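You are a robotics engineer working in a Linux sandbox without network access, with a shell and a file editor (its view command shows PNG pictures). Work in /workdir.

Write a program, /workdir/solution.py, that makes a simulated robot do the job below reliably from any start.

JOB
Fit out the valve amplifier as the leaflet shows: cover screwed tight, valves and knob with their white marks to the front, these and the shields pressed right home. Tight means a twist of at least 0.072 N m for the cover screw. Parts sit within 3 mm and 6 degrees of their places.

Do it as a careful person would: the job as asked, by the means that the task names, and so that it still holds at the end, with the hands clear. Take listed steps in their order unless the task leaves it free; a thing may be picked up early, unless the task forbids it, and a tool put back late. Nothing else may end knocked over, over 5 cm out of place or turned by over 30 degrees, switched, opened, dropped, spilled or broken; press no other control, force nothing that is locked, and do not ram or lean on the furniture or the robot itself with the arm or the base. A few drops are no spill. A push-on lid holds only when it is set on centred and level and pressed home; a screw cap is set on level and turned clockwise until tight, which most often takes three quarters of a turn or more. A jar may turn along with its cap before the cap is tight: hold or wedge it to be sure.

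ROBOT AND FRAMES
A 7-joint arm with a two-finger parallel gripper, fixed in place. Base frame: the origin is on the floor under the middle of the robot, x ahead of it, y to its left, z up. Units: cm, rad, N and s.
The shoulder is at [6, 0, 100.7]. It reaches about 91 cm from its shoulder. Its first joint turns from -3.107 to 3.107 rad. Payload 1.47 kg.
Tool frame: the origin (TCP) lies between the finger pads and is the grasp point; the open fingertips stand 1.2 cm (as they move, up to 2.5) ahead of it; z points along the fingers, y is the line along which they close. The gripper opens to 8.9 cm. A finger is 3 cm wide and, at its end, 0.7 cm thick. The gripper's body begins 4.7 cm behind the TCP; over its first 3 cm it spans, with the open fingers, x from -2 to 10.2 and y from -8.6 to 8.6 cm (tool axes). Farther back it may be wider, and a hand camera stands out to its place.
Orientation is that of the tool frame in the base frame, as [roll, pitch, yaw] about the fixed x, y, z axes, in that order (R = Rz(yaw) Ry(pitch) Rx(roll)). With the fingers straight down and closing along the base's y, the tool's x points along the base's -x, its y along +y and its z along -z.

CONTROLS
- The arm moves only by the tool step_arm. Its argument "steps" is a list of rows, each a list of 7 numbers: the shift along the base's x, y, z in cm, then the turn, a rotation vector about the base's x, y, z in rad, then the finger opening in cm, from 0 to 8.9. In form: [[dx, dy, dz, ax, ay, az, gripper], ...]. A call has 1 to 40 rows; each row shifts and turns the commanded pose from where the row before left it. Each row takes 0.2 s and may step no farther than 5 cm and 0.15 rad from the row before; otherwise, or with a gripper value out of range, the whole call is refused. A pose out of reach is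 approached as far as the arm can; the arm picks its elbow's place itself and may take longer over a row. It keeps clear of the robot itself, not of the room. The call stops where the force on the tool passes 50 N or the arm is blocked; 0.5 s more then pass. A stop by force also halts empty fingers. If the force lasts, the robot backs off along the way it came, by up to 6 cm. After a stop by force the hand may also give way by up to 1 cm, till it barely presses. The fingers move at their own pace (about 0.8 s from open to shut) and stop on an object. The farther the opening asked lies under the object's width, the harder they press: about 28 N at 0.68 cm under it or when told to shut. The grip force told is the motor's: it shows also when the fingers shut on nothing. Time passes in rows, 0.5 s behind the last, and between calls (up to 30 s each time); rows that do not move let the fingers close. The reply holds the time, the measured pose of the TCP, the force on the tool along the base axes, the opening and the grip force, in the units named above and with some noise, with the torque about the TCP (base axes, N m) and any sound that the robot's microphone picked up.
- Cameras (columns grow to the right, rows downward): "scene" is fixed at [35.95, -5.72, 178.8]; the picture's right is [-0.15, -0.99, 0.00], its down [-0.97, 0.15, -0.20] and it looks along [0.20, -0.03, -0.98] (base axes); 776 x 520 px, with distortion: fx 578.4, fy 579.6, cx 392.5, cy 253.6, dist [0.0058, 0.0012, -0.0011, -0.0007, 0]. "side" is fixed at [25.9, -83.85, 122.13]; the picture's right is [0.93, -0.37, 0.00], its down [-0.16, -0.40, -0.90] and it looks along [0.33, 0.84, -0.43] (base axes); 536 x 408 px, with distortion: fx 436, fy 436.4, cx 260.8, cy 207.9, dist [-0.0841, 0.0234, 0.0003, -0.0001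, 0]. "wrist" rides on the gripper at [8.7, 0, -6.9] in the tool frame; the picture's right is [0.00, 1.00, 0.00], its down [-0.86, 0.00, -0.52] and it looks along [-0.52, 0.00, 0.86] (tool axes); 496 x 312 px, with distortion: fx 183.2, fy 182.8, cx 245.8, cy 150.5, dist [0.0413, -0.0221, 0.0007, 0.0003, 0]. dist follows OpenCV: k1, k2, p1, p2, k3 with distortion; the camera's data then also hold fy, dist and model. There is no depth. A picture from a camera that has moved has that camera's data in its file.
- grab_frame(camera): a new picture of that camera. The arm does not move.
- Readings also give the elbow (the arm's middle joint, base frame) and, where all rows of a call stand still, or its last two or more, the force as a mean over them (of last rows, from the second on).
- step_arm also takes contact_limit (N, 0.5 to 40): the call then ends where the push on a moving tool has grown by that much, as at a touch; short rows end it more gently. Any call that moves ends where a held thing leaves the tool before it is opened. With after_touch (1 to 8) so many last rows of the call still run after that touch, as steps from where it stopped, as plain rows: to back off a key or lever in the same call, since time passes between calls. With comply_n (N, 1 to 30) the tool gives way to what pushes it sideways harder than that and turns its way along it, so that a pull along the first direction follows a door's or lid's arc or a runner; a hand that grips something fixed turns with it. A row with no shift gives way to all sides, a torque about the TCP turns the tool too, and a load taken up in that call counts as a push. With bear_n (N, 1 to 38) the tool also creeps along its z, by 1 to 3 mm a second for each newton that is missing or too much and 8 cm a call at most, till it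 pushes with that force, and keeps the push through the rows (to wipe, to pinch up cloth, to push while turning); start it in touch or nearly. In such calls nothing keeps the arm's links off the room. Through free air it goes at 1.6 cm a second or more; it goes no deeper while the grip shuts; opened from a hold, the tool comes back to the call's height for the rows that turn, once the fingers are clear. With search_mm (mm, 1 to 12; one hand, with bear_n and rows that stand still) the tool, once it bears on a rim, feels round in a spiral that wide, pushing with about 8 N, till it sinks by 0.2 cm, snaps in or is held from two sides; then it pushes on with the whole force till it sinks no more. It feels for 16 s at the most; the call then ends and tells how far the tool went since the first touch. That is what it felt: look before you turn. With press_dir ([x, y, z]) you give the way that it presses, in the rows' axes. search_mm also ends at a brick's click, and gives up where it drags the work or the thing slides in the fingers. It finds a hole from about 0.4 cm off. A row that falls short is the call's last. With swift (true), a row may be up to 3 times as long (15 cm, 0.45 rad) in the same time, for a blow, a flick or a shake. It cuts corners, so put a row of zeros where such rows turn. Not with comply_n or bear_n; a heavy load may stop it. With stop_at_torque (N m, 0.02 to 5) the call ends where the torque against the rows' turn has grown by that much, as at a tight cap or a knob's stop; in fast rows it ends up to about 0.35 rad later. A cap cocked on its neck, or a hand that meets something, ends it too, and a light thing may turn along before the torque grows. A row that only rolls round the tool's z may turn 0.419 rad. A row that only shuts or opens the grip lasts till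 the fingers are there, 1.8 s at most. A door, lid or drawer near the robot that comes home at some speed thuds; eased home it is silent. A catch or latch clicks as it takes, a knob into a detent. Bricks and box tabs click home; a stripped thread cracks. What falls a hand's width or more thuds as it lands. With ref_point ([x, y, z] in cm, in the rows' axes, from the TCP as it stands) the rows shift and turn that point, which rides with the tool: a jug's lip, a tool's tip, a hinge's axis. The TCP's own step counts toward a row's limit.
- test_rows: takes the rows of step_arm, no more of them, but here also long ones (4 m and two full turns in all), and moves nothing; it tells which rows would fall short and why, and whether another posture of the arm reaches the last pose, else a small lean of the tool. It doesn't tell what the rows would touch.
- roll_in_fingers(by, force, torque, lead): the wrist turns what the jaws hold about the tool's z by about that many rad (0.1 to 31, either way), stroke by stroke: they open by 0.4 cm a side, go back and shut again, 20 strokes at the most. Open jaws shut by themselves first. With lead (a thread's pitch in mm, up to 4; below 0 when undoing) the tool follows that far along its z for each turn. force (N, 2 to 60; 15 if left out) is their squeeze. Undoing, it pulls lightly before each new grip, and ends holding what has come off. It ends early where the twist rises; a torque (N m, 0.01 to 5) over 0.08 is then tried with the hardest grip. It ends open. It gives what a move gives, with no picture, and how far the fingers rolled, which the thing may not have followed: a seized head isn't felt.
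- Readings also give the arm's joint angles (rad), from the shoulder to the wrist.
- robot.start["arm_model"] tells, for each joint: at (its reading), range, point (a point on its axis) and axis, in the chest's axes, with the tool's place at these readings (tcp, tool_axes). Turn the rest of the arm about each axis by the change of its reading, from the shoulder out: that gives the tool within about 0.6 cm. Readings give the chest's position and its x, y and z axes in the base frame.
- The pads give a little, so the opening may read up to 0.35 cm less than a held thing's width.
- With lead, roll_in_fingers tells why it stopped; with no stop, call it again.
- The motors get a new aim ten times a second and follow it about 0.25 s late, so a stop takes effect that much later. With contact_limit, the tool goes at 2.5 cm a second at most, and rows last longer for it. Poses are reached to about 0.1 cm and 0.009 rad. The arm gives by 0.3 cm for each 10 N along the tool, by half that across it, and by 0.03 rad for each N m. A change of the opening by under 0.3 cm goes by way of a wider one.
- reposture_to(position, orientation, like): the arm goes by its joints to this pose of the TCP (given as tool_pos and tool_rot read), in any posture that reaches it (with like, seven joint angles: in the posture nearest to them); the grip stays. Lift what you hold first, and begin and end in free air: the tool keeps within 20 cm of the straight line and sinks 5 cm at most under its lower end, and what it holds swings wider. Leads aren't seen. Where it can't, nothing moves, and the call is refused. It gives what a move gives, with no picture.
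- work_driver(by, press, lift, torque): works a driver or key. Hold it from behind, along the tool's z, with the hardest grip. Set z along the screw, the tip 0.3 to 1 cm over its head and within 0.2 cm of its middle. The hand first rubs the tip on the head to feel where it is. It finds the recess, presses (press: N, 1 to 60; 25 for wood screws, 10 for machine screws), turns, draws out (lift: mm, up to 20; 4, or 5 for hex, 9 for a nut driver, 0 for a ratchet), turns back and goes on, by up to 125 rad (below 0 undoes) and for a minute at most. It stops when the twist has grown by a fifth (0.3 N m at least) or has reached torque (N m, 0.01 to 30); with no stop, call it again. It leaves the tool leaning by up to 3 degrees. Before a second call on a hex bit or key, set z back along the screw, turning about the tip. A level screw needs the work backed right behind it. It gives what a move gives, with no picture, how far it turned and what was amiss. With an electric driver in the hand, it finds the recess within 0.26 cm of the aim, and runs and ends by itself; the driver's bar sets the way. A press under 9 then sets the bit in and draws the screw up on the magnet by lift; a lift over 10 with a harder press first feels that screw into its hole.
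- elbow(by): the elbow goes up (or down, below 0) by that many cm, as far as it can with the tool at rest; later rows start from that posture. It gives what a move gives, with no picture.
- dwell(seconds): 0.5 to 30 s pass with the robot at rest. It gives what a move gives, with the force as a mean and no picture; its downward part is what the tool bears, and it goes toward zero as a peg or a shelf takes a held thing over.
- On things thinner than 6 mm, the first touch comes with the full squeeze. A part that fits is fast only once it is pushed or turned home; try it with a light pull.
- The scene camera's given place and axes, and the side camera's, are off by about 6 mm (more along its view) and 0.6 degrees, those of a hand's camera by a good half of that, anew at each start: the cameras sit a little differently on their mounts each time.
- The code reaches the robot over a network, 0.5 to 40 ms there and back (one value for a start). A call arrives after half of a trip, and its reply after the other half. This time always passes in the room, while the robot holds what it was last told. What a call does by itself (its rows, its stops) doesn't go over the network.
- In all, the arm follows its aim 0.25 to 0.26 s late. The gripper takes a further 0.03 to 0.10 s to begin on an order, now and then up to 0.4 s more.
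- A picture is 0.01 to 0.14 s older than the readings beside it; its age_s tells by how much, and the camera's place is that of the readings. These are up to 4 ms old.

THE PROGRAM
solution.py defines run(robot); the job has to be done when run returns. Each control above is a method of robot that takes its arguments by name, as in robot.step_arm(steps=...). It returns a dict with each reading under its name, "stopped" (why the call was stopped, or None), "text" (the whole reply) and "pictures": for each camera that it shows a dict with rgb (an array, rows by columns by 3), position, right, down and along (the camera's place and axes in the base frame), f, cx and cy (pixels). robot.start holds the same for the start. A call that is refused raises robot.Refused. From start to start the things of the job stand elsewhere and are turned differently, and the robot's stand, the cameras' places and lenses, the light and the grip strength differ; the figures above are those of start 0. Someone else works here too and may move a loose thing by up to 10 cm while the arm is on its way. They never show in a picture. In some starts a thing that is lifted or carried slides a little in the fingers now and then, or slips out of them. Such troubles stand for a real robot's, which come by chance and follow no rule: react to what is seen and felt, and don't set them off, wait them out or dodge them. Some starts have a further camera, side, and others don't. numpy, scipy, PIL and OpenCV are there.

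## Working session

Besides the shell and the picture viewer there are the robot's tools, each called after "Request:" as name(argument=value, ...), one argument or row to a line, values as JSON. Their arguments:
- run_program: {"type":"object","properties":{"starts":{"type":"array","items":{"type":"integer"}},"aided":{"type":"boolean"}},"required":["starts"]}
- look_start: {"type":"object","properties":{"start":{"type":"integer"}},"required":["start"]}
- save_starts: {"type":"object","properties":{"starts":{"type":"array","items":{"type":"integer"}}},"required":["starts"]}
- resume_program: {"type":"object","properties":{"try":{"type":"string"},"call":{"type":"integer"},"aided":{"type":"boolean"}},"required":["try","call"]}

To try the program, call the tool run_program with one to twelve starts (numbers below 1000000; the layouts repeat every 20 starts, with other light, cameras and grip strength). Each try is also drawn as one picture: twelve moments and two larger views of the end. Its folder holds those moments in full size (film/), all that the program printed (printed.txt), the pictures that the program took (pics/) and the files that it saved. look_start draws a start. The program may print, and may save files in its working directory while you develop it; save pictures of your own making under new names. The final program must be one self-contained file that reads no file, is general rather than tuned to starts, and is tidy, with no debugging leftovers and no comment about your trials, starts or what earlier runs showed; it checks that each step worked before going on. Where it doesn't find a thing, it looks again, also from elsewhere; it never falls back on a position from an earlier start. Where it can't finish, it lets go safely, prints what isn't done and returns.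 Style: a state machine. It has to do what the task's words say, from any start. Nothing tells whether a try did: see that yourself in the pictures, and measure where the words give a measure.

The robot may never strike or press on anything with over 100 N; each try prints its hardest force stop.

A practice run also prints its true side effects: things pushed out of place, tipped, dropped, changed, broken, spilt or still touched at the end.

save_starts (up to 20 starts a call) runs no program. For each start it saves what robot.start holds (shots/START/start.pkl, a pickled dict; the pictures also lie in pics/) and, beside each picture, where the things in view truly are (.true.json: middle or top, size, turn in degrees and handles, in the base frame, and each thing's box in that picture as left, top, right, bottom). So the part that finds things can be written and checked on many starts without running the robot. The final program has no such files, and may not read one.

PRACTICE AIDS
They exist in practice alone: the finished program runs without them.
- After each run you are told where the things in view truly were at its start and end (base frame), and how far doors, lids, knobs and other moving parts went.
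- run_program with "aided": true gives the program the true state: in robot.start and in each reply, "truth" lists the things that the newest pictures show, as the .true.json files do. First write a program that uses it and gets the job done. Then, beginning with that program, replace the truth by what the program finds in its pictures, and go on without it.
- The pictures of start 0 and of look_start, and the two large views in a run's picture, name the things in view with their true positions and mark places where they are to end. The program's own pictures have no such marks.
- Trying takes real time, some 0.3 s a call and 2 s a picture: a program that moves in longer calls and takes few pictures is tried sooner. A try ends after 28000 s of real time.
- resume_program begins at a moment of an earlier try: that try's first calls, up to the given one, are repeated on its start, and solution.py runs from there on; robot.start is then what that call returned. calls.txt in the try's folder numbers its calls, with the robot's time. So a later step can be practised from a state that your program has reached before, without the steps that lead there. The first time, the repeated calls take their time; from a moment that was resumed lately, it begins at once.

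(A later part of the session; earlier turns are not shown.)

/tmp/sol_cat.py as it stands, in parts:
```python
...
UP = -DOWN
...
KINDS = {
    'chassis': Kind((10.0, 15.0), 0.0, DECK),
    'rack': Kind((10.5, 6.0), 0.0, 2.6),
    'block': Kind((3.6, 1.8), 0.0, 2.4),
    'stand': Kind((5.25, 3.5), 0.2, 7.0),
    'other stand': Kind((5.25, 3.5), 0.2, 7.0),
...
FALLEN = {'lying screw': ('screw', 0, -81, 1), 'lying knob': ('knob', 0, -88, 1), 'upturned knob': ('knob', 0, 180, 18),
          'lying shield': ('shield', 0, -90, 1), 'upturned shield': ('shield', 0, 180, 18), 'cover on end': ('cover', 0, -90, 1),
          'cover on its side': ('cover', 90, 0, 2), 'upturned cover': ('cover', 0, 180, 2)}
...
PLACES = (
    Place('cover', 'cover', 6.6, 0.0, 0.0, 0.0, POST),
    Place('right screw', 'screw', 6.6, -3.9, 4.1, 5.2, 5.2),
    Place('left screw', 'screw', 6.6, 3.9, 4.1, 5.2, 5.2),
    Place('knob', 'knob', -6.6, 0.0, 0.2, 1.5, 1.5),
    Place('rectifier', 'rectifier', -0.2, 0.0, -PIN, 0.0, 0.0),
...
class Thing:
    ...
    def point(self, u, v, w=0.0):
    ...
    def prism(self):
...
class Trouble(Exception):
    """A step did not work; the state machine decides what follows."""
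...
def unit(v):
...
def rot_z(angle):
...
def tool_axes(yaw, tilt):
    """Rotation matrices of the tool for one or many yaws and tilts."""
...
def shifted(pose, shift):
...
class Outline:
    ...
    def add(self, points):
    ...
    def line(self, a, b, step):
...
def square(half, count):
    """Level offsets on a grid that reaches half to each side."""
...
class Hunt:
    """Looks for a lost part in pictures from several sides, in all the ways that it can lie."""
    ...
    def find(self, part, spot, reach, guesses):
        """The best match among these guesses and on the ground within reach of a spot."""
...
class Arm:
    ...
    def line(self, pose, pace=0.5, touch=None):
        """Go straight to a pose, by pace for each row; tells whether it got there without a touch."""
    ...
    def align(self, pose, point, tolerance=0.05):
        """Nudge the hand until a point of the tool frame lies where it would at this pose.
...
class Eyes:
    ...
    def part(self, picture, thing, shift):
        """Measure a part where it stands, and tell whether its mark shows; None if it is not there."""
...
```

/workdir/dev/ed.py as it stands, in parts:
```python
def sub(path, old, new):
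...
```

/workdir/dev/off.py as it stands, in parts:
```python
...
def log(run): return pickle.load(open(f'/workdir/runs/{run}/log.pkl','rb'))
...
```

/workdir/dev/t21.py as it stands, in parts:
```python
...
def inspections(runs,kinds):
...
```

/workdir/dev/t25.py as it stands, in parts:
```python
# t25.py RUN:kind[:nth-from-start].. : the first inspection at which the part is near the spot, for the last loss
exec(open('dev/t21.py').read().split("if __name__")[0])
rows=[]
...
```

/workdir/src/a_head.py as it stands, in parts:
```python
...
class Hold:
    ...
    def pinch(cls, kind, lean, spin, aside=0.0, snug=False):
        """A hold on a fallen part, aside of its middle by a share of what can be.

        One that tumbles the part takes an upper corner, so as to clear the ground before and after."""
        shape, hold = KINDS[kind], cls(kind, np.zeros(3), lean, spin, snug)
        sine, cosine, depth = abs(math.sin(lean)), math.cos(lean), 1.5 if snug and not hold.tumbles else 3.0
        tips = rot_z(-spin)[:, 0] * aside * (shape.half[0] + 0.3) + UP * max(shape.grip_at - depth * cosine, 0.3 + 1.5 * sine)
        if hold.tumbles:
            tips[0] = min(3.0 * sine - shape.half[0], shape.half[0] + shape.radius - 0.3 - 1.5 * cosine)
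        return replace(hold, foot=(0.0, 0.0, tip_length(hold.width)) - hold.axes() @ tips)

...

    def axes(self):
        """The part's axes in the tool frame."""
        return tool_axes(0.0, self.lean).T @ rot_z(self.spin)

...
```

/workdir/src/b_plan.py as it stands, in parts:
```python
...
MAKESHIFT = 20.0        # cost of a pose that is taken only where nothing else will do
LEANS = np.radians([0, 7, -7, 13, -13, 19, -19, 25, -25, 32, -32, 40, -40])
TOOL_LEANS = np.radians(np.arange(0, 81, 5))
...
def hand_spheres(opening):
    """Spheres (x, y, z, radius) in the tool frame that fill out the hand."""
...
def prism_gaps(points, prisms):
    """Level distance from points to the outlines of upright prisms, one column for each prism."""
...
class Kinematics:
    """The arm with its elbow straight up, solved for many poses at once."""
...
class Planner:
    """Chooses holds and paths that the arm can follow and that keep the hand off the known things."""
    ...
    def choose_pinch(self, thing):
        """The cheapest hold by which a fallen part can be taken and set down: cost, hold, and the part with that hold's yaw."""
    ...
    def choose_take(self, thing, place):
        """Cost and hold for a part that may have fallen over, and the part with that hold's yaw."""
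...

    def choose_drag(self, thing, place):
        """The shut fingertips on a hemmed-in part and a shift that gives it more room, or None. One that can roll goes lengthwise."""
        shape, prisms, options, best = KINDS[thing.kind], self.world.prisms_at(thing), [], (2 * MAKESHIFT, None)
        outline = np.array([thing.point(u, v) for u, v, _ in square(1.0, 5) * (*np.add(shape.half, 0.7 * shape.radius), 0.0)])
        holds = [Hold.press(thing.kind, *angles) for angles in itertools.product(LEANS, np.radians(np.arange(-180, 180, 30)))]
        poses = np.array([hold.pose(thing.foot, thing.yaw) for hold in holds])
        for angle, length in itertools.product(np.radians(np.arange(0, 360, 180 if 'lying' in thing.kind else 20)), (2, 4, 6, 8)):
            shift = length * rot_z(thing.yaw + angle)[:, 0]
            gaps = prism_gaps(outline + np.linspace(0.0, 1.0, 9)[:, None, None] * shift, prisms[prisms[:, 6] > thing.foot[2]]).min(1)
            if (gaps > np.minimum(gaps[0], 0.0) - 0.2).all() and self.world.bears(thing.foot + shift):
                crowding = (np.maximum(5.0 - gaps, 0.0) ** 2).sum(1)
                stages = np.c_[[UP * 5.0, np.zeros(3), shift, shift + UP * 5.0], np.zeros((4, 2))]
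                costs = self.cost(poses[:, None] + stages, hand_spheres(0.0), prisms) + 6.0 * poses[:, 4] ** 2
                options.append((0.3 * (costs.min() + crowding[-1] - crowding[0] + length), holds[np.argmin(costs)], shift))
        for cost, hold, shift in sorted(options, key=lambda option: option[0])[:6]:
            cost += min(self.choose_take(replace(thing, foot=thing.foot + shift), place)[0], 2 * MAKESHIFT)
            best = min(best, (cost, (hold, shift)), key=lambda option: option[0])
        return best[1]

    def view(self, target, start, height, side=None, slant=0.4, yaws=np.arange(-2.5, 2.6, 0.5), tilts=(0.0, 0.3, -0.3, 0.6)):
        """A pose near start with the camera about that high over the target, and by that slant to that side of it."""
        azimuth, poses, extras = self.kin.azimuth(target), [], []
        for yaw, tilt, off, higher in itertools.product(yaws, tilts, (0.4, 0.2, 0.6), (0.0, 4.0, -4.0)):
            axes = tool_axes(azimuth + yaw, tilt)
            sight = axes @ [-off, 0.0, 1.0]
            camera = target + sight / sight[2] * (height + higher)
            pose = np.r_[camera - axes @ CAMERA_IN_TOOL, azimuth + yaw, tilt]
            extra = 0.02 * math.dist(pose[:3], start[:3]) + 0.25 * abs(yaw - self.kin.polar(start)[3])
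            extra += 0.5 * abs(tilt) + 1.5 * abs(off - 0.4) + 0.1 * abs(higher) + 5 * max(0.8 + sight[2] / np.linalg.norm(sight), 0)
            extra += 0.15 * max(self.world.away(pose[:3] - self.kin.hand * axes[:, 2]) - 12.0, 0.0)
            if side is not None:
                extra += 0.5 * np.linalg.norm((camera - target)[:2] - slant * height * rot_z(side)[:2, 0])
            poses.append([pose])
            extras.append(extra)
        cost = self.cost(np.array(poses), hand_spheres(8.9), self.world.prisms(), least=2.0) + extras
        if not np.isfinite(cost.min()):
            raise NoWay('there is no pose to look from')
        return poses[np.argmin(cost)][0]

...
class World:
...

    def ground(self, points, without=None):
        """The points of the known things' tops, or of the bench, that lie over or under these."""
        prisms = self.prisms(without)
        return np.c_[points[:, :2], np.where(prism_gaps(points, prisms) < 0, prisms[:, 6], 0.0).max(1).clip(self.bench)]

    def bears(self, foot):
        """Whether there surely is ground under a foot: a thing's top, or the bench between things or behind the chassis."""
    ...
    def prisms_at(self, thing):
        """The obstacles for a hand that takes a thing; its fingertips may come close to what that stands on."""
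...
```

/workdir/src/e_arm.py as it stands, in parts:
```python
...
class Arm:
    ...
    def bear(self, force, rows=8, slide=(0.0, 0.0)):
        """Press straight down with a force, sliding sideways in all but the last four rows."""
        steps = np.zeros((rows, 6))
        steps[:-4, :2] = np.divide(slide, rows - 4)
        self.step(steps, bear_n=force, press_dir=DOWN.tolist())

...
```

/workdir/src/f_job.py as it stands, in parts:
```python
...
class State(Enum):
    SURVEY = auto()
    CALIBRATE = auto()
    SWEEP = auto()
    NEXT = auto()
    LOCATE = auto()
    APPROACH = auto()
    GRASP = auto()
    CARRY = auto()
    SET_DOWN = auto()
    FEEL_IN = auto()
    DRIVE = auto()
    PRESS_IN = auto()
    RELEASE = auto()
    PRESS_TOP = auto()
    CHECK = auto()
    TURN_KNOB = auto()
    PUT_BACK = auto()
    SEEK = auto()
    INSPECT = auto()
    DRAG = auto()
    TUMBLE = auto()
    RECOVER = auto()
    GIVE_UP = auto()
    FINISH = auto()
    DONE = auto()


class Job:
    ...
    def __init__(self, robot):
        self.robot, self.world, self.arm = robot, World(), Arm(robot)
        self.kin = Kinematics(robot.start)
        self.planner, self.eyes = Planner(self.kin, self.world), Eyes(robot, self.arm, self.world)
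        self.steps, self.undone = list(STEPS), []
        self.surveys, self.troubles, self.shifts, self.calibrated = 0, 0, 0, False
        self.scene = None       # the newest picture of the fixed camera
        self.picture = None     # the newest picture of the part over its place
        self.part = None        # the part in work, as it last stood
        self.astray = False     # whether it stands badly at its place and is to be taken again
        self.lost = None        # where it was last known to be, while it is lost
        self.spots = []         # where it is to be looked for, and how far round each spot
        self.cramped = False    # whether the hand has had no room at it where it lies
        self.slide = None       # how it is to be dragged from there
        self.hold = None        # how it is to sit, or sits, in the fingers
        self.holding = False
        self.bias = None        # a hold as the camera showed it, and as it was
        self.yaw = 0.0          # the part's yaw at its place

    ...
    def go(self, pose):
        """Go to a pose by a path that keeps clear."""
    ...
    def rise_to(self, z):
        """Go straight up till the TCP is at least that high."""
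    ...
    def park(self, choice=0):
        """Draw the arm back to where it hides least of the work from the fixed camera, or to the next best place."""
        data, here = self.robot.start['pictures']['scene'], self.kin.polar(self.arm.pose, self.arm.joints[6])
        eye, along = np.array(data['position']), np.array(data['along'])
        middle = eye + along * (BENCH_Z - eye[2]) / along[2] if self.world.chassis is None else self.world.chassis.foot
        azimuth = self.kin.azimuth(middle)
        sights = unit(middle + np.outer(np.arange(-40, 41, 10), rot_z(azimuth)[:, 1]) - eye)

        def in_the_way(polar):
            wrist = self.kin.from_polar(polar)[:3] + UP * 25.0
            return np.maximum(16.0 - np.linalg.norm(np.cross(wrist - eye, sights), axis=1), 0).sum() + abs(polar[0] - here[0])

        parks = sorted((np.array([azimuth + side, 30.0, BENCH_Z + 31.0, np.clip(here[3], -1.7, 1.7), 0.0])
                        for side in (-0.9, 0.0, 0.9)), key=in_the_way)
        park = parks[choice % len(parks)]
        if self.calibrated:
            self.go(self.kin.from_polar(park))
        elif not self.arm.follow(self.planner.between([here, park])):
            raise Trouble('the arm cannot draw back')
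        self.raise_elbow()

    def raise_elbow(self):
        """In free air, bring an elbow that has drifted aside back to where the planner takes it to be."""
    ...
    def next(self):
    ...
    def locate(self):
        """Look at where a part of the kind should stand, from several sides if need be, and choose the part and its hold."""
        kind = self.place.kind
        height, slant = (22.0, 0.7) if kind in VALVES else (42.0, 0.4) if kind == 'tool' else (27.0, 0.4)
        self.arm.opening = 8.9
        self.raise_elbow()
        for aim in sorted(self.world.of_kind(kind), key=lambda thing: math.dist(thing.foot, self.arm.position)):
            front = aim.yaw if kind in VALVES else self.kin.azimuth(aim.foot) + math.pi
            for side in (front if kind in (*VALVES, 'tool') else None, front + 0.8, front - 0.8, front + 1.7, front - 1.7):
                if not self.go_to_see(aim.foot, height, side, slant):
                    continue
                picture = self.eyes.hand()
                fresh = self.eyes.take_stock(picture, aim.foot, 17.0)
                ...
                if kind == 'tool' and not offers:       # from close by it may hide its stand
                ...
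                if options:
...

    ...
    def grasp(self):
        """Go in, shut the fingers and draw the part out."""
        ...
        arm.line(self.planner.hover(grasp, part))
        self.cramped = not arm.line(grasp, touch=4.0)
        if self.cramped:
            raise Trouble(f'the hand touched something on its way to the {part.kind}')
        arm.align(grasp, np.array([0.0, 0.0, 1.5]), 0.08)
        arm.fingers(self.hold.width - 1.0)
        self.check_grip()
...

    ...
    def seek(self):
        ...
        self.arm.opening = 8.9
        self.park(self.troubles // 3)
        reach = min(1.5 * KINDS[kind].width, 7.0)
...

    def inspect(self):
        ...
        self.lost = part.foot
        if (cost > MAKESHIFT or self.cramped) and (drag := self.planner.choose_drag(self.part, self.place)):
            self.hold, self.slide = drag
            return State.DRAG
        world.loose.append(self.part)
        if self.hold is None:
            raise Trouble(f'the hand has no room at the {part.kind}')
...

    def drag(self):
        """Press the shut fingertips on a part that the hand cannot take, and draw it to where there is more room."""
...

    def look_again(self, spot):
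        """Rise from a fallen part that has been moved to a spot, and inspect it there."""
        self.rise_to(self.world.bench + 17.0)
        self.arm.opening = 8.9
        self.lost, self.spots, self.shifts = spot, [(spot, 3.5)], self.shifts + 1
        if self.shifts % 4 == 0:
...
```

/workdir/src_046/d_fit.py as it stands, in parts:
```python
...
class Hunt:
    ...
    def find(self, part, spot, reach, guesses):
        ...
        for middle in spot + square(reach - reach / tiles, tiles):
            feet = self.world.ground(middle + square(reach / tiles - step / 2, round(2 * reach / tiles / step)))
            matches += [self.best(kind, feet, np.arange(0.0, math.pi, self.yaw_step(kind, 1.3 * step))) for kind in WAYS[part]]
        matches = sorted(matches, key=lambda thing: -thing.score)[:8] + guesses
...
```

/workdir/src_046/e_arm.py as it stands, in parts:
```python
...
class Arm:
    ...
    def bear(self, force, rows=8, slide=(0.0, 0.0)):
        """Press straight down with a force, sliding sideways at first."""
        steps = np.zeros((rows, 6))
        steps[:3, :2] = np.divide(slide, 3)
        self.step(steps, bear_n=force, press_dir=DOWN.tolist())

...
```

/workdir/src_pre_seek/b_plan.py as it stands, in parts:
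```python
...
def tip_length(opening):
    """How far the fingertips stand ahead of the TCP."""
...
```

Request:
run_program(
  starts=[160,172,166,174],
  aided=true,
)

```text
start 160: the program ran to its end; ended at 2674 s after 1216 calls; force stops 0; side effects: none; picture: runs/049_start160/film.png
truly, at the start (base frame, cm): amplifier chassis middle [53.8, -8.0, 78.5], turned -90.0 degrees; transformer cover middle [52.6, -36.4, 75.6], turned -88.0 degrees; cover screw middle [62.6, -36.9, 75.6], turned 164.0 degrees; cover screw middle [61.6, -40.3, 75.6], turned 164.0 degrees; volume knob middle [52.9, -27.6, 73.9], turned -50.0 degrees; rectifier valve middle [65.8, 16.9, 79.5], turned -141.0 degrees; driver valve middle [53.3, 23.3, 78.6], turned 159.0 degrees; driver valve middle [57.8, 16.3, 78.6], turned -126.0 degrees; power valve middle [61.3, 23.8, 80.4], turned 144.0 degrees; power valve middle [69.3, 24.3, 80.4], turned -161.0 degrees; valve shield middle [44.2, -31.2, 77.1], turned 180.0 degrees; valve shield middle [45.7, -41.5, 77.1], turned 179.0 degrees; cross screwdriver middle [74.1, -4.0, 74.5], turned -79.0 degrees; electric cross screwdriver middle [72.3, -36.3, 88.9], turned -113.0 degrees; way bar (green end pushed in: it drives in; red: o middle [71.9, -36.1, 83.8], slid to 0.5 (shut -0.5, open 0.5); valve rack middle [61.5, 20.2, 74.3], turned -86.0 degrees
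truly, at the end (base frame, cm): amplifier chassis middle [53.8, -8.0, 78.5], turned -90.0 degrees; transformer cover middle [53.3, -42.8, 75.6], turned -64.0 degrees; cover screw middle [62.6, -36.9, 75.6], turned 164.0 degrees; cover screw middle [61.6, -40.3, 75.6], turned 164.0 degrees; volume knob middle [47.2, -8.0, 79.9], turned -88.0 degrees; rectifier valve middle [53.6, -8.0, 82.9], turned 180.0 degrees; driver valve middle [47.8, -14.8, 81.9], turned 180.0 degrees; driver valve middle [47.8, -1.2, 81.9], turned 180.0 degrees; power valve middle [61.3, 23.8, 80.4], turned 144.0 degrees; power valve middle [69.3, 24.3, 80.4], turned -161.0 degrees; valve shield middle [42.6, -41.3, 77.1], turned -2.0 degrees; valve shield middle [53.8, -42.8, 75.2], turned 27.0 degrees
truly, parts that move: way bar (green end pushed in: it drives in; red: o slides from -5 (shut) to 5 (open) mm: 5 at the start, 5 to 5 on the way, 5 at the end; electric cross screwdriver shaft turns from 0 (shut) to 360 (open) degrees: -0 at the start, -0 to -0 on the way, -0 at the end
carry: the cover is not in the fingers
inspect: the lost cover is not found
inspect: the lost cover is not found
inspect: the lost cover is not found
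inspect: the lost cover is not found
inspect: the lost cover is not found
inspect: the lost cover is not found
inspect: the lost cover is not found
inspect: the lost cover is not found
inspect: the lost cover is not found
SKIPPED cover
carry: the knob is not in the fingers
carry: the shield is not in the fingers
grasp: the hand touched something on its way to the lying shield
grasp: the hand touched something on its way to the lying shield
grasp: the hand touched something on its way to the lying shield
grasp: the hand touched something on its way to the lying shield
drag: the right shield does not stand up
grasp: the hand touched something on its way to the lying shield
grasp: the hand touched something on its way to the lying shield
grasp: the hand touched something on its way to the lying shield
grasp: the hand touched something on its way to the lying shield
SKIPPED right shield
carry: the shield is not in the fingers
grasp: the hand touched something on its way to the lying shield
grasp: the hand touched something on its way to the lying shield
tumble: the left shield does not stand up
grasp: the hand touched something on its way to the lying shield
grasp: the hand touched something on its way to the lying shield
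grasp: the hand touched something on its way to the lying shield
drag: the left shield does not stand up
grasp: the hand touched something on its way to the lying shield
grasp: the hand touched something on its way to the lying shield
SKIPPED left shield
The amplifier is fitted out.

start 172: the program ran to its end; ended at 1143 s after 662 calls; force stops 0; side effects: none; picture: runs/049_start172/film.png
truly, at the start (base frame, cm): amplifier chassis middle [58.8, -8.0, 78.5], turned -90.0 degrees; transformer cover middle [59.8, -30.9, 75.6], turned -84.0 degrees; volume knob middle [69.8, -28.4, 73.9], turned -50.0 degrees; rectifier valve middle [61.0, 13.0, 79.5], turned -150.0 degrees; driver valve middle [49.6, 21.1, 78.6], turned 150.0 degrees; driver valve middle [53.0, 13.6, 78.6], turned -135.0 degrees; power valve middle [57.6, 20.5, 80.4], turned 135.0 degrees; power valve middle [65.5, 19.8, 80.4], turned -170.0 degrees; valve shield middle [50.4, -27.2, 77.1], turned 166.0 degrees; valve shield middle [51.4, -34.4, 77.1], turned 162.0 degrees; electric cross screwdriver middle [67.7, 38.5, 88.9], turned -90.0 degrees; cross screwdriver middle [50.0, 36.0, 74.5], turned -90.0 degrees; way bar (green end pushed in: it drives in; red: o middle [67.2, 38.5, 83.8], slid to 0.5 (shut -0.5, open 0.5); woofer screw middle [57.3, 36.7, 75.6], turned -180.0 degrees; woofer screw middle [57.3, 33.1, 75.6], turned 180.0 degrees; woofer screw middle [57.3, 40.3, 75.6], turned 180.0 degrees
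truly, at the end (base frame, cm): amplifier chassis middle [58.8, -8.0, 78.5], turned -90.0 degrees; transformer cover middle [65.4, -8.0, 81.4], turned 90.0 degrees; volume knob middle [52.2, -8.0, 79.9], turned -89.0 degrees; rectifier valve middle [58.6, -8.0, 82.8], turned 180.0 degrees; driver valve middle [52.8, -14.8, 81.9], turned -180.0 degrees; driver valve middle [52.7, -1.2, 81.9], turned 180.0 degrees; power valve middle [57.6, 20.5, 80.4], turned 135.0 degrees; power valve middle [65.5, 19.8, 80.4], turned -170.0 degrees; valve shield middle [52.8, -1.2, 82.9], turned 165.0 degrees; valve shield middle [52.8, -14.8, 82.9], turned 133.0 degrees; valve rack middle [57.3, 16.9, 74.3], turned -95.0 degrees
truly, parts that move: way bar (green end pushed in: it drives in; red: o slides from -5 (shut) to 5 (open) mm: 5 at the start, 5 to 5 on the way, 5 at the end; electric cross screwdriver shaft turns from 0 (shut) to 360 (open) degrees: -0 at the start, -0 to -0 on the way, -0 at the end
carry: the cover is not in the fingers
carry: the knob is not in the fingers
carry: the shield is not in the fingers
tumble: the lying shield is not in the fingers
tumble: the right shield does not stand up
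carry: the shield is not in the fingers
tumble: the left shield does not stand up
The amplifier is fitted out.

start 166: the program ran to its end; ended at 1145 s after 628 calls; force stops 0; side effects: none; picture: runs/049_start166/film.png
truly, at the start (base frame, cm): amplifier chassis middle [43.8, -13.0, 78.5], turned -90.0 degrees; transformer cover middle [45.8, -41.2, 75.6], turned -89.0 degrees; volume knob middle [48.2, -31.8, 73.9], turned -14.0 degrees; rectifier valve middle [55.8, 9.2, 79.5], turned -146.0 degrees; driver valve middle [44.0, 16.7, 78.6], turned 154.0 degrees; driver valve middle [47.8, 9.4, 78.6], turned -131.0 degrees; power valve middle [51.9, 16.5, 80.4], turned 139.0 degrees; power valve middle [59.9, 16.2, 80.4], turned -166.0 degrees; valve shield middle [37.6, -32.9, 77.1], turned -167.0 degrees; valve shield middle [35.2, -44.7, 77.1], turned 155.0 degrees; electric cross screwdriver middle [62.0, -31.7, 88.9], turned -77.0 degrees; way bar (green end pushed in: it drives in; red: o middle [61.5, -31.8, 83.8], slid to 0.5 (shut -0.5, open 0.5); cross screwdriver middle [63.4, -6.2, 74.5], turned -113.0 degrees; electric cross screwdriver shaft middle [62.0, -31.6, 78.5], turned to -0.0 degrees (shut 0.0, open 360.0); blue screwdriver block middle [62.1, -31.6, 76.5], turned -77.0 degrees; valve rack middle [51.9, 12.9, 74.3], turned -91.0 degrees
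truly, at the end (base frame, cm): amplifier chassis middle [43.8, -13.3, 78.5], turned -91.0 degrees; transformer cover middle [50.6, -13.1, 81.4], turned -91.0 degrees; volume knob middle [37.2, -13.2, 79.9], turned -91.0 degrees; rectifier valve middle [43.6, -13.2, 82.9], turned 179.0 degrees; driver valve middle [37.7, -20.0, 81.9], turned 179.0 degrees; driver valve middle [37.8, -6.4, 81.9], turned 179.0 degrees; power valve middle [51.9, 16.5, 80.4], turned 139.0 degrees; power valve middle [59.9, 16.2, 80.4], turned -166.0 degrees; valve shield middle [37.9, -6.4, 82.9], turned -61.0 degrees; valve shield middle [37.7, -20.0, 83.0], turned 70.0 degrees; electric cross screwdriver middle [62.0, -31.7, 88.9], turned -77.0 degrees; way bar (green end pushed in: it drives in; red: o middle [61.5, -31.8, 83.8], slid to 0.5 (shut -0.5, open 0.5); valve rack middle [51.9, 12.9, 74.3], turned -91.0 degrees; cross screwdriver middle [63.4, -6.2, 74.5], turned -113.0 degrees; electric cross screwdriver shaft middle [62.0, -31.6, 78.5], turned to -0.0 degrees (shut 0.0, open 360.0); blue screwdriver block middle [62.1, -31.6, 76.5], turned -77.0 degrees
truly, parts that move: way bar (green end pushed in: it drives in; red: o slides from -5 (shut) to 5 (open) mm: 5 at the start, 5 to 5 on the way, 5 at the end; electric cross screwdriver shaft turns from 0 (shut) to 360 (open) degrees: -0 at the start, -0 to -0 on the way, -0 at the end
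carry: the cover is not in the fingers
carry: the knob is not in the fingers
tumble: the knob does not stand up
carry: the shield is not in the fingers
carry: the shield is not in the fingers
grasp: the hand touched something on its way to the lying shield
grasp: the hand touched something on its way to the lying shield
grasp: the hand touched something on its way to the lying shield
grasp: the hand touched something on its way to the lying shield
drag: the left shield does not stand up
The amplifier is fitted out.

start 174: the program ran to its end; ended at 437 s after 181 calls; force stops 0; side effects: none; picture: runs/049_start174/film.png
truly, at the start (base frame, cm): amplifier chassis middle [53.8, -8.0, 78.5], turned -90.0 degrees; transformer cover middle [55.4, -37.5, 75.6], turned -77.0 degrees; cover screw middle [63.7, -37.9, 75.6], turned -177.0 degrees; cover screw middle [63.9, -41.5, 75.6], turned -177.0 degrees; volume knob middle [55.0, -27.9, 73.9], turned 160.0 degrees; rectifier valve middle [67.0, 13.3, 79.5], turned -151.0 degrees; driver valve middle [55.8, 21.8, 78.6], turned 149.0 degrees; driver valve middle [59.0, 14.2, 78.6], turned -136.0 degrees; power valve middle [63.8, 20.9, 80.4], turned 134.0 degrees; power valve middle [71.7, 20.1, 80.4], turned -171.0 degrees; valve shield middle [47.3, -27.4, 77.1], turned 180.0 degrees; valve shield middle [47.6, -40.1, 77.1], turned 172.0 degrees; electric cross screwdriver middle [62.7, 38.5, 88.9], turned -90.0 degrees; woofer screw middle [52.3, 33.1, 75.6], turned 180.0 degrees; way bar (green end pushed in: it drives in; red: o middle [62.2, 38.5, 83.8], slid to 0.5 (shut -0.5, open 0.5); cross screwdriver middle [45.0, 36.0, 74.5], turned -90.0 degrees
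truly, at the end (base frame, cm): amplifier chassis middle [53.8, -8.0, 78.5], turned -90.0 degrees; transformer cover middle [59.6, -35.5, 76.6], turned 40.0 degrees; volume knob middle [55.0, -27.9, 73.9], turned 160.0 degrees; rectifier valve middle [67.0, 13.3, 79.5], turned -151.0 degrees; driver valve middle [55.8, 21.8, 78.6], turned 149.0 degrees; driver valve middle [59.0, 14.2, 78.6], turned -136.0 degrees; power valve middle [63.8, 20.9, 80.4], turned 134.0 degrees; power valve middle [71.7, 20.1, 80.4], turned -171.0 degrees; valve shield middle [47.3, -27.4, 77.1], turned 180.0 degrees; valve shield middle [47.6, -40.1, 77.1], turned 172.0 degrees; electric cross screwdriver middle [75.0, -34.8, 88.9], turned -76.0 degrees; way bar (green end pushed in: it drives in; red: o middle [74.6, -34.9, 83.8], slid to 0.5 (shut -0.5, open 0.5); electric cross screwdriver shaft middle [75.1, -34.8, 78.5], turned to -0.0 degrees (shut 0.0, open 360.0); cross screwdriver middle [69.5, -16.3, 74.5], turned -104.0 degrees; blue screwdriver block middle [75.1, -34.8, 76.5], turned -76.0 degrees; cover screw block middle [64.2, -41.0, 74.2], turned -87.0 degrees
truly, parts that move: way bar (green end pushed in: it drives in; red: o slides from -5 (shut) to 5 (open) mm: 5 at the start, 5 to 5 on the way, 5 at the end; electric cross screwdriver shaft turns from 0 (shut) to 360 (open) degrees: -0 at the start, -0 to -0 on the way, -0 at the end
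carry: the cover is not in the fingers
inspect: the lost cover is not found
inspect: the lost cover is not found
inspect: the lost cover is not found
Traceback (most recent call last):
ValueError: matmul: Input operand 1 has a mismatch in its core dimension 0, with gufunc signature (n?,k),(k,m?)->(n?,m?) (size 3 is different from 0)
```

```bash
cd /workdir; tail -12 runs/049_start174/trace.txt | cut -c1-160; grep -E 'INSPECT|^[a-z]|drag|tumble' runs/049_start160/trace.txt | cut -c1-190 | head -40
```

```text
    scores = np.array([sum(evidence(picture, kind, feet, yaw) * say for picture, say in zip(self.pictures, in_sight))
                       ~~~^^^^^^^^^^^^^^^^^^^^^^^^^^^^^^^^^^^^^^^^^^^^^^^^^^^^^^^^^^^^^^^^^^^^^^^^^^^^^^^^^^^^^^^^^^^
  File "solution.py", line 1369, in <genexpr>
    scores = np.array([sum(evidence(picture, kind, feet, yaw) * say for picture, say in zip(self.pictures, in_sight))
                           ~~~~~~~~^^^^^^^^^^^^^^^^^^^^^^^^^^
  File "solution.py", line 1324, in evidence
    strokes = np.array(Outline(kind, (picture.place - middle) @ axes).strokes) @ axes.T
                       ~~~~~~~^^^^^^^^^^^^^^^^^^^^^^^^^^^^^^^^^^^^^^^
  File "solution.py", line 1035, in __init__
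    self.add(foot + np.array(look.strokes) @ axes.T)
                    ~~~~~~~~~~~~~~~~~~~~~~~^~~~~~~~
ValueError: matmul: Input operand 1 has a mismatch in its core dimension 0, with gufunc signature (n?,k),(k,m?)->(n?,m?) (size 3 is different from 0)
carry: the cover is not in the fingers
  INSPECT spot [ 46.83 -27.87  73.02] 7.0 -> upturned cover [ 45.58 -32.67  73.02] yaw 91 s=8.7 err [ 0.08 -1.37  0.02] tilt 180 yaw -89.0 cpu 5.3
  INSPECT spot [ 57.79 -24.53  73.02] 14.0 -> upturned cover [ 61.04 -16.78  78.82] yaw -88 s=8.9 err [15.54 14.52  5.82] tilt 180 yaw -89.0 cpu 19.0
  INSPECT spot [ 46.97 -34.28  73.02] 7.0 -> cover on its side [ 50.82 -31.38  73.02] yaw -89 s=9.1 err [ 5.32 -0.08  0.22] tilt 180 yaw -89.0 cpu 5.8
inspect: the lost cover is not found
  INSPECT spot [ 47.05 -27.98  73.02] 7.0 -> cover on end [ 45.55 -33.83  73.02] yaw 92 s=8.5 err [ 0.05 -2.53  2.42] tilt 180 yaw -89.0 cpu 5.9
  INSPECT spot [ 57.79 -24.53  73.02] 14.0 -> upturned cover [ 46.39 -31.38  73.02] yaw 83 s=9.6 err [ 0.89 -0.08  0.02] tilt 180 yaw -89.0 cpu 18.6
  INSPECT spot [ 46.97 -34.28  73.02] 7.0 -> upturned cover [ 46.22 -31.03  73.02] yaw -80 s=7.0 err [0.72 0.27 0.02] tilt 180 yaw -89.0 cpu 5.4
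  INSPECT spot [ 44.01 -29.14  81.12] 7.0 -> cover on its side [ 49.26 -25.49  73.02] yaw 178 s=10.2 err [3.76 5.81 0.22] tilt 180 yaw -89.0 cpu 5.7
inspect: the lost cover is not found
  INSPECT spot [ 47.   -27.81  73.02] 7.0 -> cover on end [ 46.75 -21.06  78.82] yaw 80 s=8.5 err [ 1.25 10.24  8.22] tilt 180 yaw -89.0 cpu 5.1
  INSPECT spot [ 57.79 -24.53  73.02] 14.0 -> cover on its side [ 55.54 -20.63  78.82] yaw 94 s=11.7 err [10.04 10.67  6.02] tilt 180 yaw -89.0 cpu 18.1
  INSPECT spot [ 46.87 -33.95  73.02] 7.0 -> cover on its side [ 45.62 -33.25  73.02] yaw 93 s=8.7 err [ 0.12 -1.95  0.22] tilt 180 yaw -89.0 cpu 5.2
  INSPECT spot [ 41.56 -30.09  73.02] 7.0 -> upturned cover [ 46.21 -31.64  73.02] yaw 82 s=8.6 err [ 0.71 -0.34  0.02] tilt 180 yaw -89.0 cpu 5.4
inspect: the lost cover is not found
  INSPECT spot [ 47.   -27.81  73.02] 7.0 -> upturned cover [ 45.65 -32.56  73.02] yaw 91 s=9.2 err [ 0.15 -1.26  0.02] tilt 180 yaw -89.0 cpu 5.0
  INSPECT spot [ 57.79 -24.53  73.02] 14.0 -> cover on its side [ 60.44 -16.58  78.82] yaw -83 s=10.0 err [14.94 14.72  6.02] tilt 180 yaw -89.0 cpu 18.4
  INSPECT spot [ 47.05 -33.89  73.02] 7.0 -> upturned cover [ 45.55 -32.94  73.02] yaw 90 s=7.8 err [ 0.05 -1.64  0.02] tilt 180 yaw -89.0 cpu 5.1
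  INSPECT spot [ 41.56 -30.09  73.02] 7.0 -> cover on end [ 45.86 -23.49  73.02] yaw 95 s=7.7 err [0.36 7.81 2.42] tilt 180 yaw -89.0 cpu 5.0
  INSPECT spot [ 41.5  -35.89  73.02] 7.0 -> cover on end [ 43.95 -31.04  81.12] yaw 100 s=6.6 err [-1.55  0.26 10.52] tilt 180 yaw -89.0 cpu 5.3
inspect: the lost cover is not found
  INSPECT spot [ 46.83 -27.87  73.02] 7.0 -> cover on end [ 45.58 -33.77  73.02] yaw 92 s=6.9 err [ 0.08 -2.47  2.42] tilt 180 yaw -89.0 cpu 6.0
  INSPECT spot [ 57.79 -24.53  73.02] 14.0 -> cover on end [ 45.39 -33.68  73.02] yaw 90 s=11.7 err [-0.11 -2.38  2.42] tilt 180 yaw -89.0 cpu 18.7
  INSPECT spot [ 46.8  -34.34  73.02] 7.0 -> upturned cover [ 45.7  -32.34  73.02] yaw -90 s=7.1 err [ 0.2  -1.04  0.02] tilt 180 yaw -89.0 cpu 5.3
  INSPECT spot [ 43.69 -29.14  81.12] 7.0 -> cover on its side [ 45.74 -32.44  73.02] yaw 91 s=9.2 err [ 0.24 -1.14  0.22] tilt 180 yaw -89.0 cpu 4.9
  INSPECT spot [ 41.39 -36.86  73.02] 7.0 -> upturned cover [ 46.14 -31.51  73.02] yaw 99 s=8.0 err [ 0.64 -0.21  0.02] tilt 180 yaw -89.0 cpu 5.0
inspect: the lost cover is not found
  INSPECT spot [ 47.   -27.81  73.02] 7.0 -> upturned cover [ 45.65 -32.56  73.02] yaw 92 s=9.9 err [ 0.15 -1.26  0.02] tilt 180 yaw -89.0 cpu 5.9
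  INSPECT spot [ 57.79 -24.53  73.02] 14.0 -> cover on its side [ 55.54 -19.38  78.82] yaw 94 s=12.5 err [10.04 11.92  6.02] tilt 180 yaw -89.0 cpu 17.7
  INSPECT spot [ 46.97 -34.28  73.02] 7.0 -> cover on its side [ 45.62 -27.93  73.02] yaw 79 s=8.6 err [0.12 3.37 0.22] tilt 180 yaw -89.0 cpu 6.2
  INSPECT spot [ 41.56 -30.09  73.02] 7.0 -> upturned cover [ 46.21 -31.54  73.02] yaw 85 s=9.4 err [ 0.71 -0.24  0.02] tilt 180 yaw -89.0 cpu 5.7
  INSPECT spot [ 41.32 -35.95  73.02] 7.0 -> upturned cover [ 45.57 -32.6   73.02] yaw -92 s=7.8 err [ 0.07 -1.3   0.02] tilt 180 yaw -89.0 cpu 5.5
  INSPECT spot [ 51.81 -30.86  73.02] 7.0 -> cover on its side [ 45.81 -32.51  73.02] yaw 92 s=8.4 err [ 0.31 -1.21  0.22] tilt 180 yaw -89.0 cpu 5.2
inspect: the lost cover is not found
  INSPECT spot [ 47.   -27.81  73.02] 7.0 -> cover on its side [ 50.65 -31.16  73.02] yaw -87 s=10.3 err [5.15 0.14 0.22] tilt 180 yaw -89.0 cpu 5.1
  INSPECT spot [ 57.79 -24.53  73.02] 14.0 -> cover on its side [ 60.54 -17.18  78.82] yaw -83 s=8.9 err [15.04 14.12  6.02] tilt 180 yaw -89.0 cpu 17.6
  INSPECT spot [ 46.97 -34.28  73.02] 7.0 -> upturned cover [ 45.57 -32.58  73.02] yaw 91 s=8.7 err [ 0.07 -1.28  0.02] tilt 180 yaw -89.0 cpu 4.7
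  INSPECT spot [ 41.61 -30.26  73.02] 7.0 -> cover on end [ 45.76 -23.76  73.02] yaw 94 s=7.5 err [0.26 7.54 2.42] tilt 180 yaw -89.0 cpu 5.5
  INSPECT spot [ 41.42 -36.29  73.02] 7.0 -> upturned cover [ 45.52 -32.69  73.02] yaw 88 s=7.3 err [ 0.02 -1.39  0.02] tilt 180 yaw -89.0 cpu 5.5
  INSPECT spot [ 51.81 -30.86  73.02] 7.0 -> upturned cover [ 51.11 -31.26  73.02] yaw -88 s=5.8 err [5.61 0.04 0.02] tilt 180 yaw -89.0 cpu 5.1
```

```bash
cd /workdir; for s in 172 166; do echo == $s; grep -E -A3 'drag ' runs/049_start$s/trace.txt | grep -E 'drag|INSPECT|stopped' | cut -c1-170 | head -24; done; echo == 166 shield; sed -n '/seek left shield/,$p' runs/049_start166/trace.txt | grep -vE '^      #[0-9]+ foot|recover|SEEK|seek' | cut -c1-170 | head -40
```

```text
== 172
== 166
#81 t=154.0 drag knob
      #83 step_arm {'contact_limit': 3.0} t=172.9 p=[41.07, -30.43, 77.23] F=[-0.4, 0.8, 0.7] gap=0.01 gf=20.7 ['stopped in row 20: the force on the tool changed by as mu
  INSPECT spot [ 45.89 -34.22  73.04] 3.5 -> upturned knob [ 45.46 -33.85  73.04] yaw 0 s=13.3 err [ 0.06 -0.05  0.04] tilt 180 yaw -36.0 cpu 1.3
#427 t=760.1 drag left shield
      #429 step_arm {'contact_limit': 3.0} t=776.0 p=[44.6, -19.14, 85.46] F=[-0.6, 0.7, 1.0] gap=0.0 gf=21.0 ['stopped in row 21: the force on the tool changed by as muc
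  INSPECT spot [ 42.48 -18.41  78.84] 3.5 -> lying shield [ 44.03 -19.38  78.84] yaw 137 s=14.0 err [-0.07  0.12  0.04] tilt 90 yaw -133.0 cpu 0.7
#455 t=826.4 drag left shield
      #457 step_arm {'contact_limit': 3.0} t=838.1 p=[43.96, -19.53, 85.31] F=[0.3, 0.1, 0.0] gap=0.0 gf=21.9 ['stopped in row 20: the force on the tool changed by as muc
  INSPECT spot [ 42.61 -18.12  78.84] 3.5 -> lying shield [ 43.85 -19.4   78.84] yaw 137 s=12.1 err [0.05 0.   0.14] tilt 90 yaw -132.0 cpu 0.7
#486 t=890.9 drag left shield
      #492 step_arm {'contact_limit': 3.0} t=908.6 p=[43.83, -19.42, 85.28] F=[0.1, -0.5, 0.9] gap=0.0 gf=21.6 ['stopped in row 19: the force on the tool changed by as mu
  INSPECT spot [ 42.42 -17.97  78.84] 3.5 -> lying shield [ 43.7  -19.21  78.84] yaw 138 s=15.9 err [-0.    0.09  0.14] tilt 90 yaw -132.0 cpu 1.1
#519 t=959.8 drag left shield
      #521 step_arm {'contact_limit': 3.0} t=973.8 p=[44.12, -18.66, 85.55] F=[0.0, -0.7, 0.6] gap=0.0 gf=21.4 ['stopped in row 19: the force on the tool changed by as mu
drag: the left shield does not stand up
== 166 shield
#401 t=708.9 inspect left shield
  INSPECT spot [ 44.16 -19.66  78.84] 6.300000000000001 -> lying shield [ 44.04 -19.78  78.84] yaw 137 s=18.9 err [0.04 0.02 0.04] tilt 90 yaw -132.0 cpu 1.4
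   hold [-1.69  0.    4.01] lean -22.0 spin 180.0
#410 t=732.0 grasp left shield
      #412 step_arm {'contact_limit': 4.0} t=736.3 p=[46.25, -21.88, 82.01] F=[-0.1, 0.4, 0.7] gap=4.89 gf=0.2 ['stopped in row 13: the force on the tool changed by as mu
grasp: the hand touched something on its way to the lying shield
#419 t=745.6 inspect left shield
  INSPECT spot [ 44.86 -20.4   78.84] 6.300000000000001 -> lying shield [ 43.96 -19.76  78.84] yaw 138 s=17.1 err [-0.04  0.04  0.04] tilt 90 yaw -132.0 cpu 3.6
#427 t=760.1 drag left shield
      #429 step_arm {'contact_limit': 3.0} t=776.0 p=[44.6, -19.14, 85.46] F=[-0.6, 0.7, 1.0] gap=0.0 gf=21.0 ['stopped in row 21: the force on the tool changed by as muc
#431 t=781.8 inspect left shield
  INSPECT spot [ 42.48 -18.41  78.84] 3.5 -> lying shield [ 44.03 -19.38  78.84] yaw 137 s=14.0 err [-0.07  0.12  0.04] tilt 90 yaw -133.0 cpu 0.7
   hold [-1.68 -0.    4.58] lean -30.0 spin 180.0
#440 t=800.6 grasp left shield
      #442 step_arm {'contact_limit': 4.0} t=804.3 p=[46.85, -21.8, 83.27] F=[-0.5, 0.3, 0.3] gap=4.89 gf=0.0 ['stopped in row 12: the force on the tool changed by as muc
grasp: the hand touched something on its way to the lying shield
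#447 t=812.5 inspect left shield
  INSPECT spot [ 44.85 -19.98  78.84] 6.300000000000001 -> lying shield [ 44.05 -19.51  78.84] yaw 136 s=14.2 err [-0.05 -0.01  0.04] tilt 90 yaw -133.0 cpu 5.2
#455 t=826.4 drag left shield
      #457 step_arm {'contact_limit': 3.0} t=838.1 p=[43.96, -19.53, 85.31] F=[0.3, 0.1, 0.0] gap=0.0 gf=21.9 ['stopped in row 20: the force on the tool changed by as muc
#459 t=844.0 inspect left shield
  INSPECT spot [ 42.61 -18.12  78.84] 3.5 -> lying shield [ 43.85 -19.4   78.84] yaw 137 s=12.1 err [0.05 0.   0.14] tilt 90 yaw -132.0 cpu 0.7
   hold [-1.68 -0.    4.58] lean -30.0 spin 180.0
#470 t=864.7 grasp left shield
      #472 step_arm {'contact_limit': 4.0} t=868.2 p=[46.57, -21.93, 83.64] F=[-0.7, -0.3, -0.5] gap=4.88 gf=0.2 ['stopped in row 11: the force on the tool changed by as 
grasp: the hand touched something on its way to the lying shield
#478 t=877.3 inspect left shield
  INSPECT spot [ 44.77 -20.15  78.84] 6.300000000000001 -> lying shield [ 43.86 -19.36  78.84] yaw 136 s=13.6 err [0.06 0.04 0.14] tilt 90 yaw -132.0 cpu 2.2
#486 t=890.9 drag left shield
      #492 step_arm {'contact_limit': 3.0} t=908.6 p=[43.83, -19.42, 85.28] F=[0.1, -0.5, 0.9] gap=0.0 gf=21.6 ['stopped in row 19: the force on the tool changed by as mu
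#494 t=914.5 inspect left shield
  INSPECT spot [ 42.42 -17.97  78.84] 3.5 -> lying shield [ 43.7  -19.21  78.84] yaw 138 s=15.9 err [-0.    0.09  0.14] tilt 90 yaw -132.0 cpu 1.1
   hold [-4.1  0.   4. ] lean -13.0 spin 180.0
#503 t=934.7 grasp left shield
      #505 step_arm {'contact_limit': 4.0} t=938.5 p=[47.27, -22.36, 83.04] F=[-1.0, 1.5, 1.1] gap=5.6 gf=0.2 ['stopped in row 12: the force on the tool changed by as muc
grasp: the hand touched something on its way to the lying shield
#511 t=946.8 inspect left shield
  INSPECT spot [ 44.59 -20.07  78.84] 6.300000000000001 -> lying shield [ 43.77 -19.2   78.84] yaw 139 s=15.3 err [0.07 0.1  0.14] tilt 90 yaw -132.0 cpu 2.2
#519 t=959.8 drag left shield
      #521 step_arm {'contact_limit': 3.0} t=973.8 p=[44.12, -18.66, 85.55] F=[0.0, -0.7, 0.6] gap=0.0 gf=21.4 ['stopped in row 19: the force on the tool changed by as mu
```

```bash
cd /workdir; cat > /tmp/e.py <<'E'
exec(open('dev/ed.py').read())
s=open('src/b_plan.py').read(); a=s.index('    def choose_drag('); b=s.index('    def view(self, target')
s=s[:a]+'''    def choose_shove(self, thing, place):
        """A pose of the shut hand behind a hemmed-in part and a shift that gives the part more room, or None.

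        A part that can roll is only shoved lengthwise."""
        half, prisms = np.add(KINDS[thing.kind].half, KINDS[thing.kind].radius), self.world.prisms_at(thing)
        outline = np.array([thing.point(*point[:2] * (half - 0.3 * KINDS[thing.kind].radius)) for point in square(1.0, 5)])
        turns = np.array(list(itertools.product(thing.yaw + np.radians(np.arange(-180, 180, 30)), LEANS)))
        tips = np.outer(0.5 + 1.5 * np.abs(np.sin(turns[:, 1])), UP) - 2.5 * tool_axes(*turns.T)[:, :, 2]
        options, best = [], (2 * MAKESHIFT, None)
        for quarter, length in itertools.product(range(0, 4, 2 if 'lying' in thing.kind else 1), (2.0, 4.0, 6.0, 8.0)):
            way = rot_z(thing.yaw + quarter * math.pi / 2)[:, 0]
            gaps = prism_gaps(outline + np.linspace(0.0, length, 9)[:, None, None] * way, prisms[prisms[:, 6] > thing.foot[2]]).min(1)
            if (gaps > np.minimum(gaps[0], 0.0) - 0.3).all() and self.world.bears(thing.foot + length * way):
                poses = np.c_[thing.foot - (half[quarter % 2] + SHOVE_FROM) * way + tips, turns]
                down, along = (poses[:, None] + np.outer((0.0, 0.4, 1.0), np.r_[end, 0, 0]) for end in (8.0 * UP, (length + 1.0) * way))
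                costs = self.cost(down, hand_spheres(0.0), np.r_[prisms, [thing.prism()]]) + self.cost(along, hand_spheres(0.0), prisms)
                crowding = (np.maximum(5.0 - gaps, 0.0) ** 2).sum(1)
                costs += 6.0 * turns[:, 1] ** 2 + 3.0 * np.abs(np.sin(2 * (turns[:, 0] - thing.yaw))) + crowding[-1] - crowding[0] + length
                options.append((0.3 * costs.min(), poses[np.argmin(costs)], length * way))
        for cost, pose, shift in sorted(options, key=lambda option: option[0])[:6]:
            cost += min(self.choose_take(replace(thing, foot=thing.foot + shift), place)[0], 2 * MAKESHIFT)
            best = min(best, (cost, (pose, shift)), key=lambda option: option[0])
        return best[1]

'''+s[b:]
open('src/b_plan.py','w').write(s)
sub('b','''LEANS = np.radians([0, 7''','''SHOVE_FROM = 2.4        # how far behind a part the middle of the fingertips comes down to shove it
LEANS = np.radians([0, 7''')
s=open('src/f_job.py').read(); a=s.index('    def drag(self)'); b=s.index('    def look_again(')
s=s[:a]+'''    def shove(self):
        """Shove a part that the hand cannot take to where there is more room, with the shut fingertips."""
        arm, (pose, shift), self.cramped = self.arm, self.shoving, False
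        arm.opening = 0.0
        self.go(shifted(pose, UP * (KINDS[self.part.kind].height + 2.0)))
        self.raise_elbow()
        if not arm.line(pose, touch=4.0) and arm.position[2] > pose[2] + 1.0:
            raise Trouble(f'the hand touched something on its way behind the {self.part.kind}')
        arm.line(shifted(arm.pose, shift + (SHOVE_FROM - 1.3) * unit(shift)), pace=0.4, touch=5.0)
        arm.line(shifted(arm.pose, -0.6 * unit(shift)), touch=5.0)
        return self.look_again(self.part.foot + shift)

'''+s[b:]
open('src/f_job.py','w').write(s)
sub('f','''        if (cost > MAKESHIFT or self.cramped) and (drag := self.planner.choose_drag(self.part, self.place)):
            self.hold, self.slide = drag
            return State.DRAG
        world.loose.append(self.part)
''','''        self.shoving = self.planner.choose_shove(self.part, self.place) if cost > MAKESHIFT or self.cramped else None
        world.loose.append(self.part)
        if self.shoving:
            return State.SHOVE
''')
sub('f','''        self.rise_to(self.world.bench + 17.0)
        self.arm.opening = 8.9
''','''        self.rise_to(self.world.bench + 17.0)
        self.world.loose = [thing for thing in self.world.loose if thing is not self.part]
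''')
sub('f','    DRAG = auto()','    SHOVE = auto()')
sub('f','''        self.slide = None       # how it is to be dragged from there''','''        self.shoving = None     # the hand's pose behind it there, and the shift that will free it''')
sub('f','''        self.raise_elbow()
        height = 17.0 +''','''        self.arm.opening = 8.9
        self.raise_elbow()
        height = 17.0 +''')
sub('f','''        self.arm.opening = 8.9
        self.park(self.troubles // 3)''','''        self.park(self.troubles // 3)''')
sub('f','''        self.cramped = not arm.line(grasp, touch=4.0)
        if self.cramped:
            raise Trouble(f'the hand touched something on its way to the {part.kind}')
        arm.align(grasp, np.array([0.0, 0.0, 1.5]), 0.08)
''','''        arrived = arm.line(grasp, touch=4.0)
        self.cramped = not arrived and arm.position[2] - grasp[2] > self.hold.spare_depth()
        if self.cramped:
            raise Trouble(f'the hand touched something on its way to the {part.kind}')
        if arrived:
            arm.align(grasp, np.array([0.0, 0.0, 1.5]), 0.08)
''')
sub('a','''        tips = rot_z(-spin)[:, 0] * aside * (shape.half[0] + 0.3) + UP * max(shape.grip_at - depth * cosine, 0.3 + 1.5 * sine)
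''','''        lowest = 1.0 if snug and kind == 'lying shield' else 0.3
        tips = rot_z(-spin)[:, 0] * aside * (shape.half[0] + 0.3) + UP * max(shape.grip_at - depth * cosine, lowest + 1.5 * sine)
''')
sub('a','''    def axes(self):
        """The part's axes''','''    def spare_depth(self):
        """How far short of this hold the fingers may stop and still get a grip on a fallen part."""
        lowest = (self.axes().T @ ((0.0, 0.0, tip_length(self.width)) - self.foot))[2] - 1.5 * abs(math.sin(self.lean))
        return KINDS[self.kind].grip_at - lowest - (0.5 if 'lying' in self.kind else 1.5) if self.kind in FALLEN else -math.inf

    def axes(self):
        """The part's axes''')
sub('e','''        """Press straight down with a force, sliding sideways in all but the last four rows."""
        steps = np.zeros((rows, 6))
        steps[:-4, :2] = np.divide(slide, rows - 4)
''','''        """Press straight down with a force, sliding sideways at first."""
        steps = np.zeros((rows, 6))
        steps[:3, :2] = np.divide(slide, 3)
''')
# a part comes to rest only on flat things
sub('d','''            feet = self.world.ground(middle + square(reach / tiles - step / 2, round(2 * reach / tiles / step)))
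''','''            feet = self.world.ground(middle + square(reach / tiles - step / 2, round(2 * reach / tiles / step)), flat=True)
''')
sub('b','''    def ground(self, points, without=None):
        """The points of the known things' tops, or of the bench, that lie over or under these."""
        prisms = self.prisms(without)
''','''    def ground(self, points, without=None, flat=False):
        """The points of the known things' tops, or of the bench, that lie over or under these; flat ones can bear a part."""
        prisms = self.prisms(without)
        if flat:
            prisms = prisms[prisms[:, 3:5].min(1) > 1.75]
''')
E
python3 /tmp/e.py; cat > /tmp/t2.py <<'E'
exec(open('dev/t21.py').read().split("if __name__")[0])
for run,kind,n0 in (('047_start222','knob',0),('046_start160','cover',33),('046_start172','cover',26),('046_start166','knob',79),('046_start166','shield',458),('046_start174','shield',717),('049_start166','shield',401)):
    r=next(r for r in inspections([run],[kind]) if r[1]>=n0)
    _,n,kind,w,Ps,spot,reach,x=r; f=Hunt(Ps,w).find(kind,spot,reach,[])
    pl=Planner(Kinematics(log(run)['start']),w); t0=time.time(); h,s=pl.choose_shove(f,next(p for p in PLACES if p.kind==kind)) or (None,None); t1=time.time()
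    c,H,_=pl.choose_pinch(f)
    print(run,f.kind,f.foot,round(math.degrees(f.yaw)),'pinch',round(c,1),H and round(H.spare_depth(),2),'shove',h,s,round(t1-t0,1),'then',h is not None and pl.choose_pinch(replace(f,foot=f.foot+s))[0])
E
python3 /tmp/t2.py; python3 dev/t25.py 049_start160:cover
```

```text
047_start222 lying knob [82.36 -9.26 73.01] 92 pinch inf None shove None None 1.0 then False
046_start160 cover on its side [ 49.21 -33.21  72.95] 65 pinch 4.3 1.85 shove None None 7.3 then False
046_start172 cover on its side [ 55.08 -32.48  72.94] -96 pinch 33.0 1.84 shove None None 9.9 then False
046_start166 lying knob [ 41.53 -29.92  72.94] -88 pinch inf None shove None None 5.5 then False
049_start160 34 [45.5, -31.3, 75.6] 180 found upturned cover [ 45.58 -32.67  75.62] 8.7Traceback (most recent call last):
  File "/tmp/t2.py", line 6, in <module>
    c,H,_=pl.choose_pinch(f)
          ~~~~~~~~~~~~~~~^^^
  File "/tmp/sol_cat.py", line 500, in choose_pinch
    yaws = thing.yaw + np.linspace(0.0, 2 * math.pi, FALLEN[thing.kind][3], endpoint=False)
                                                     ~~~~~~^^^^^^^^^^^^
KeyError: 'shield'
```

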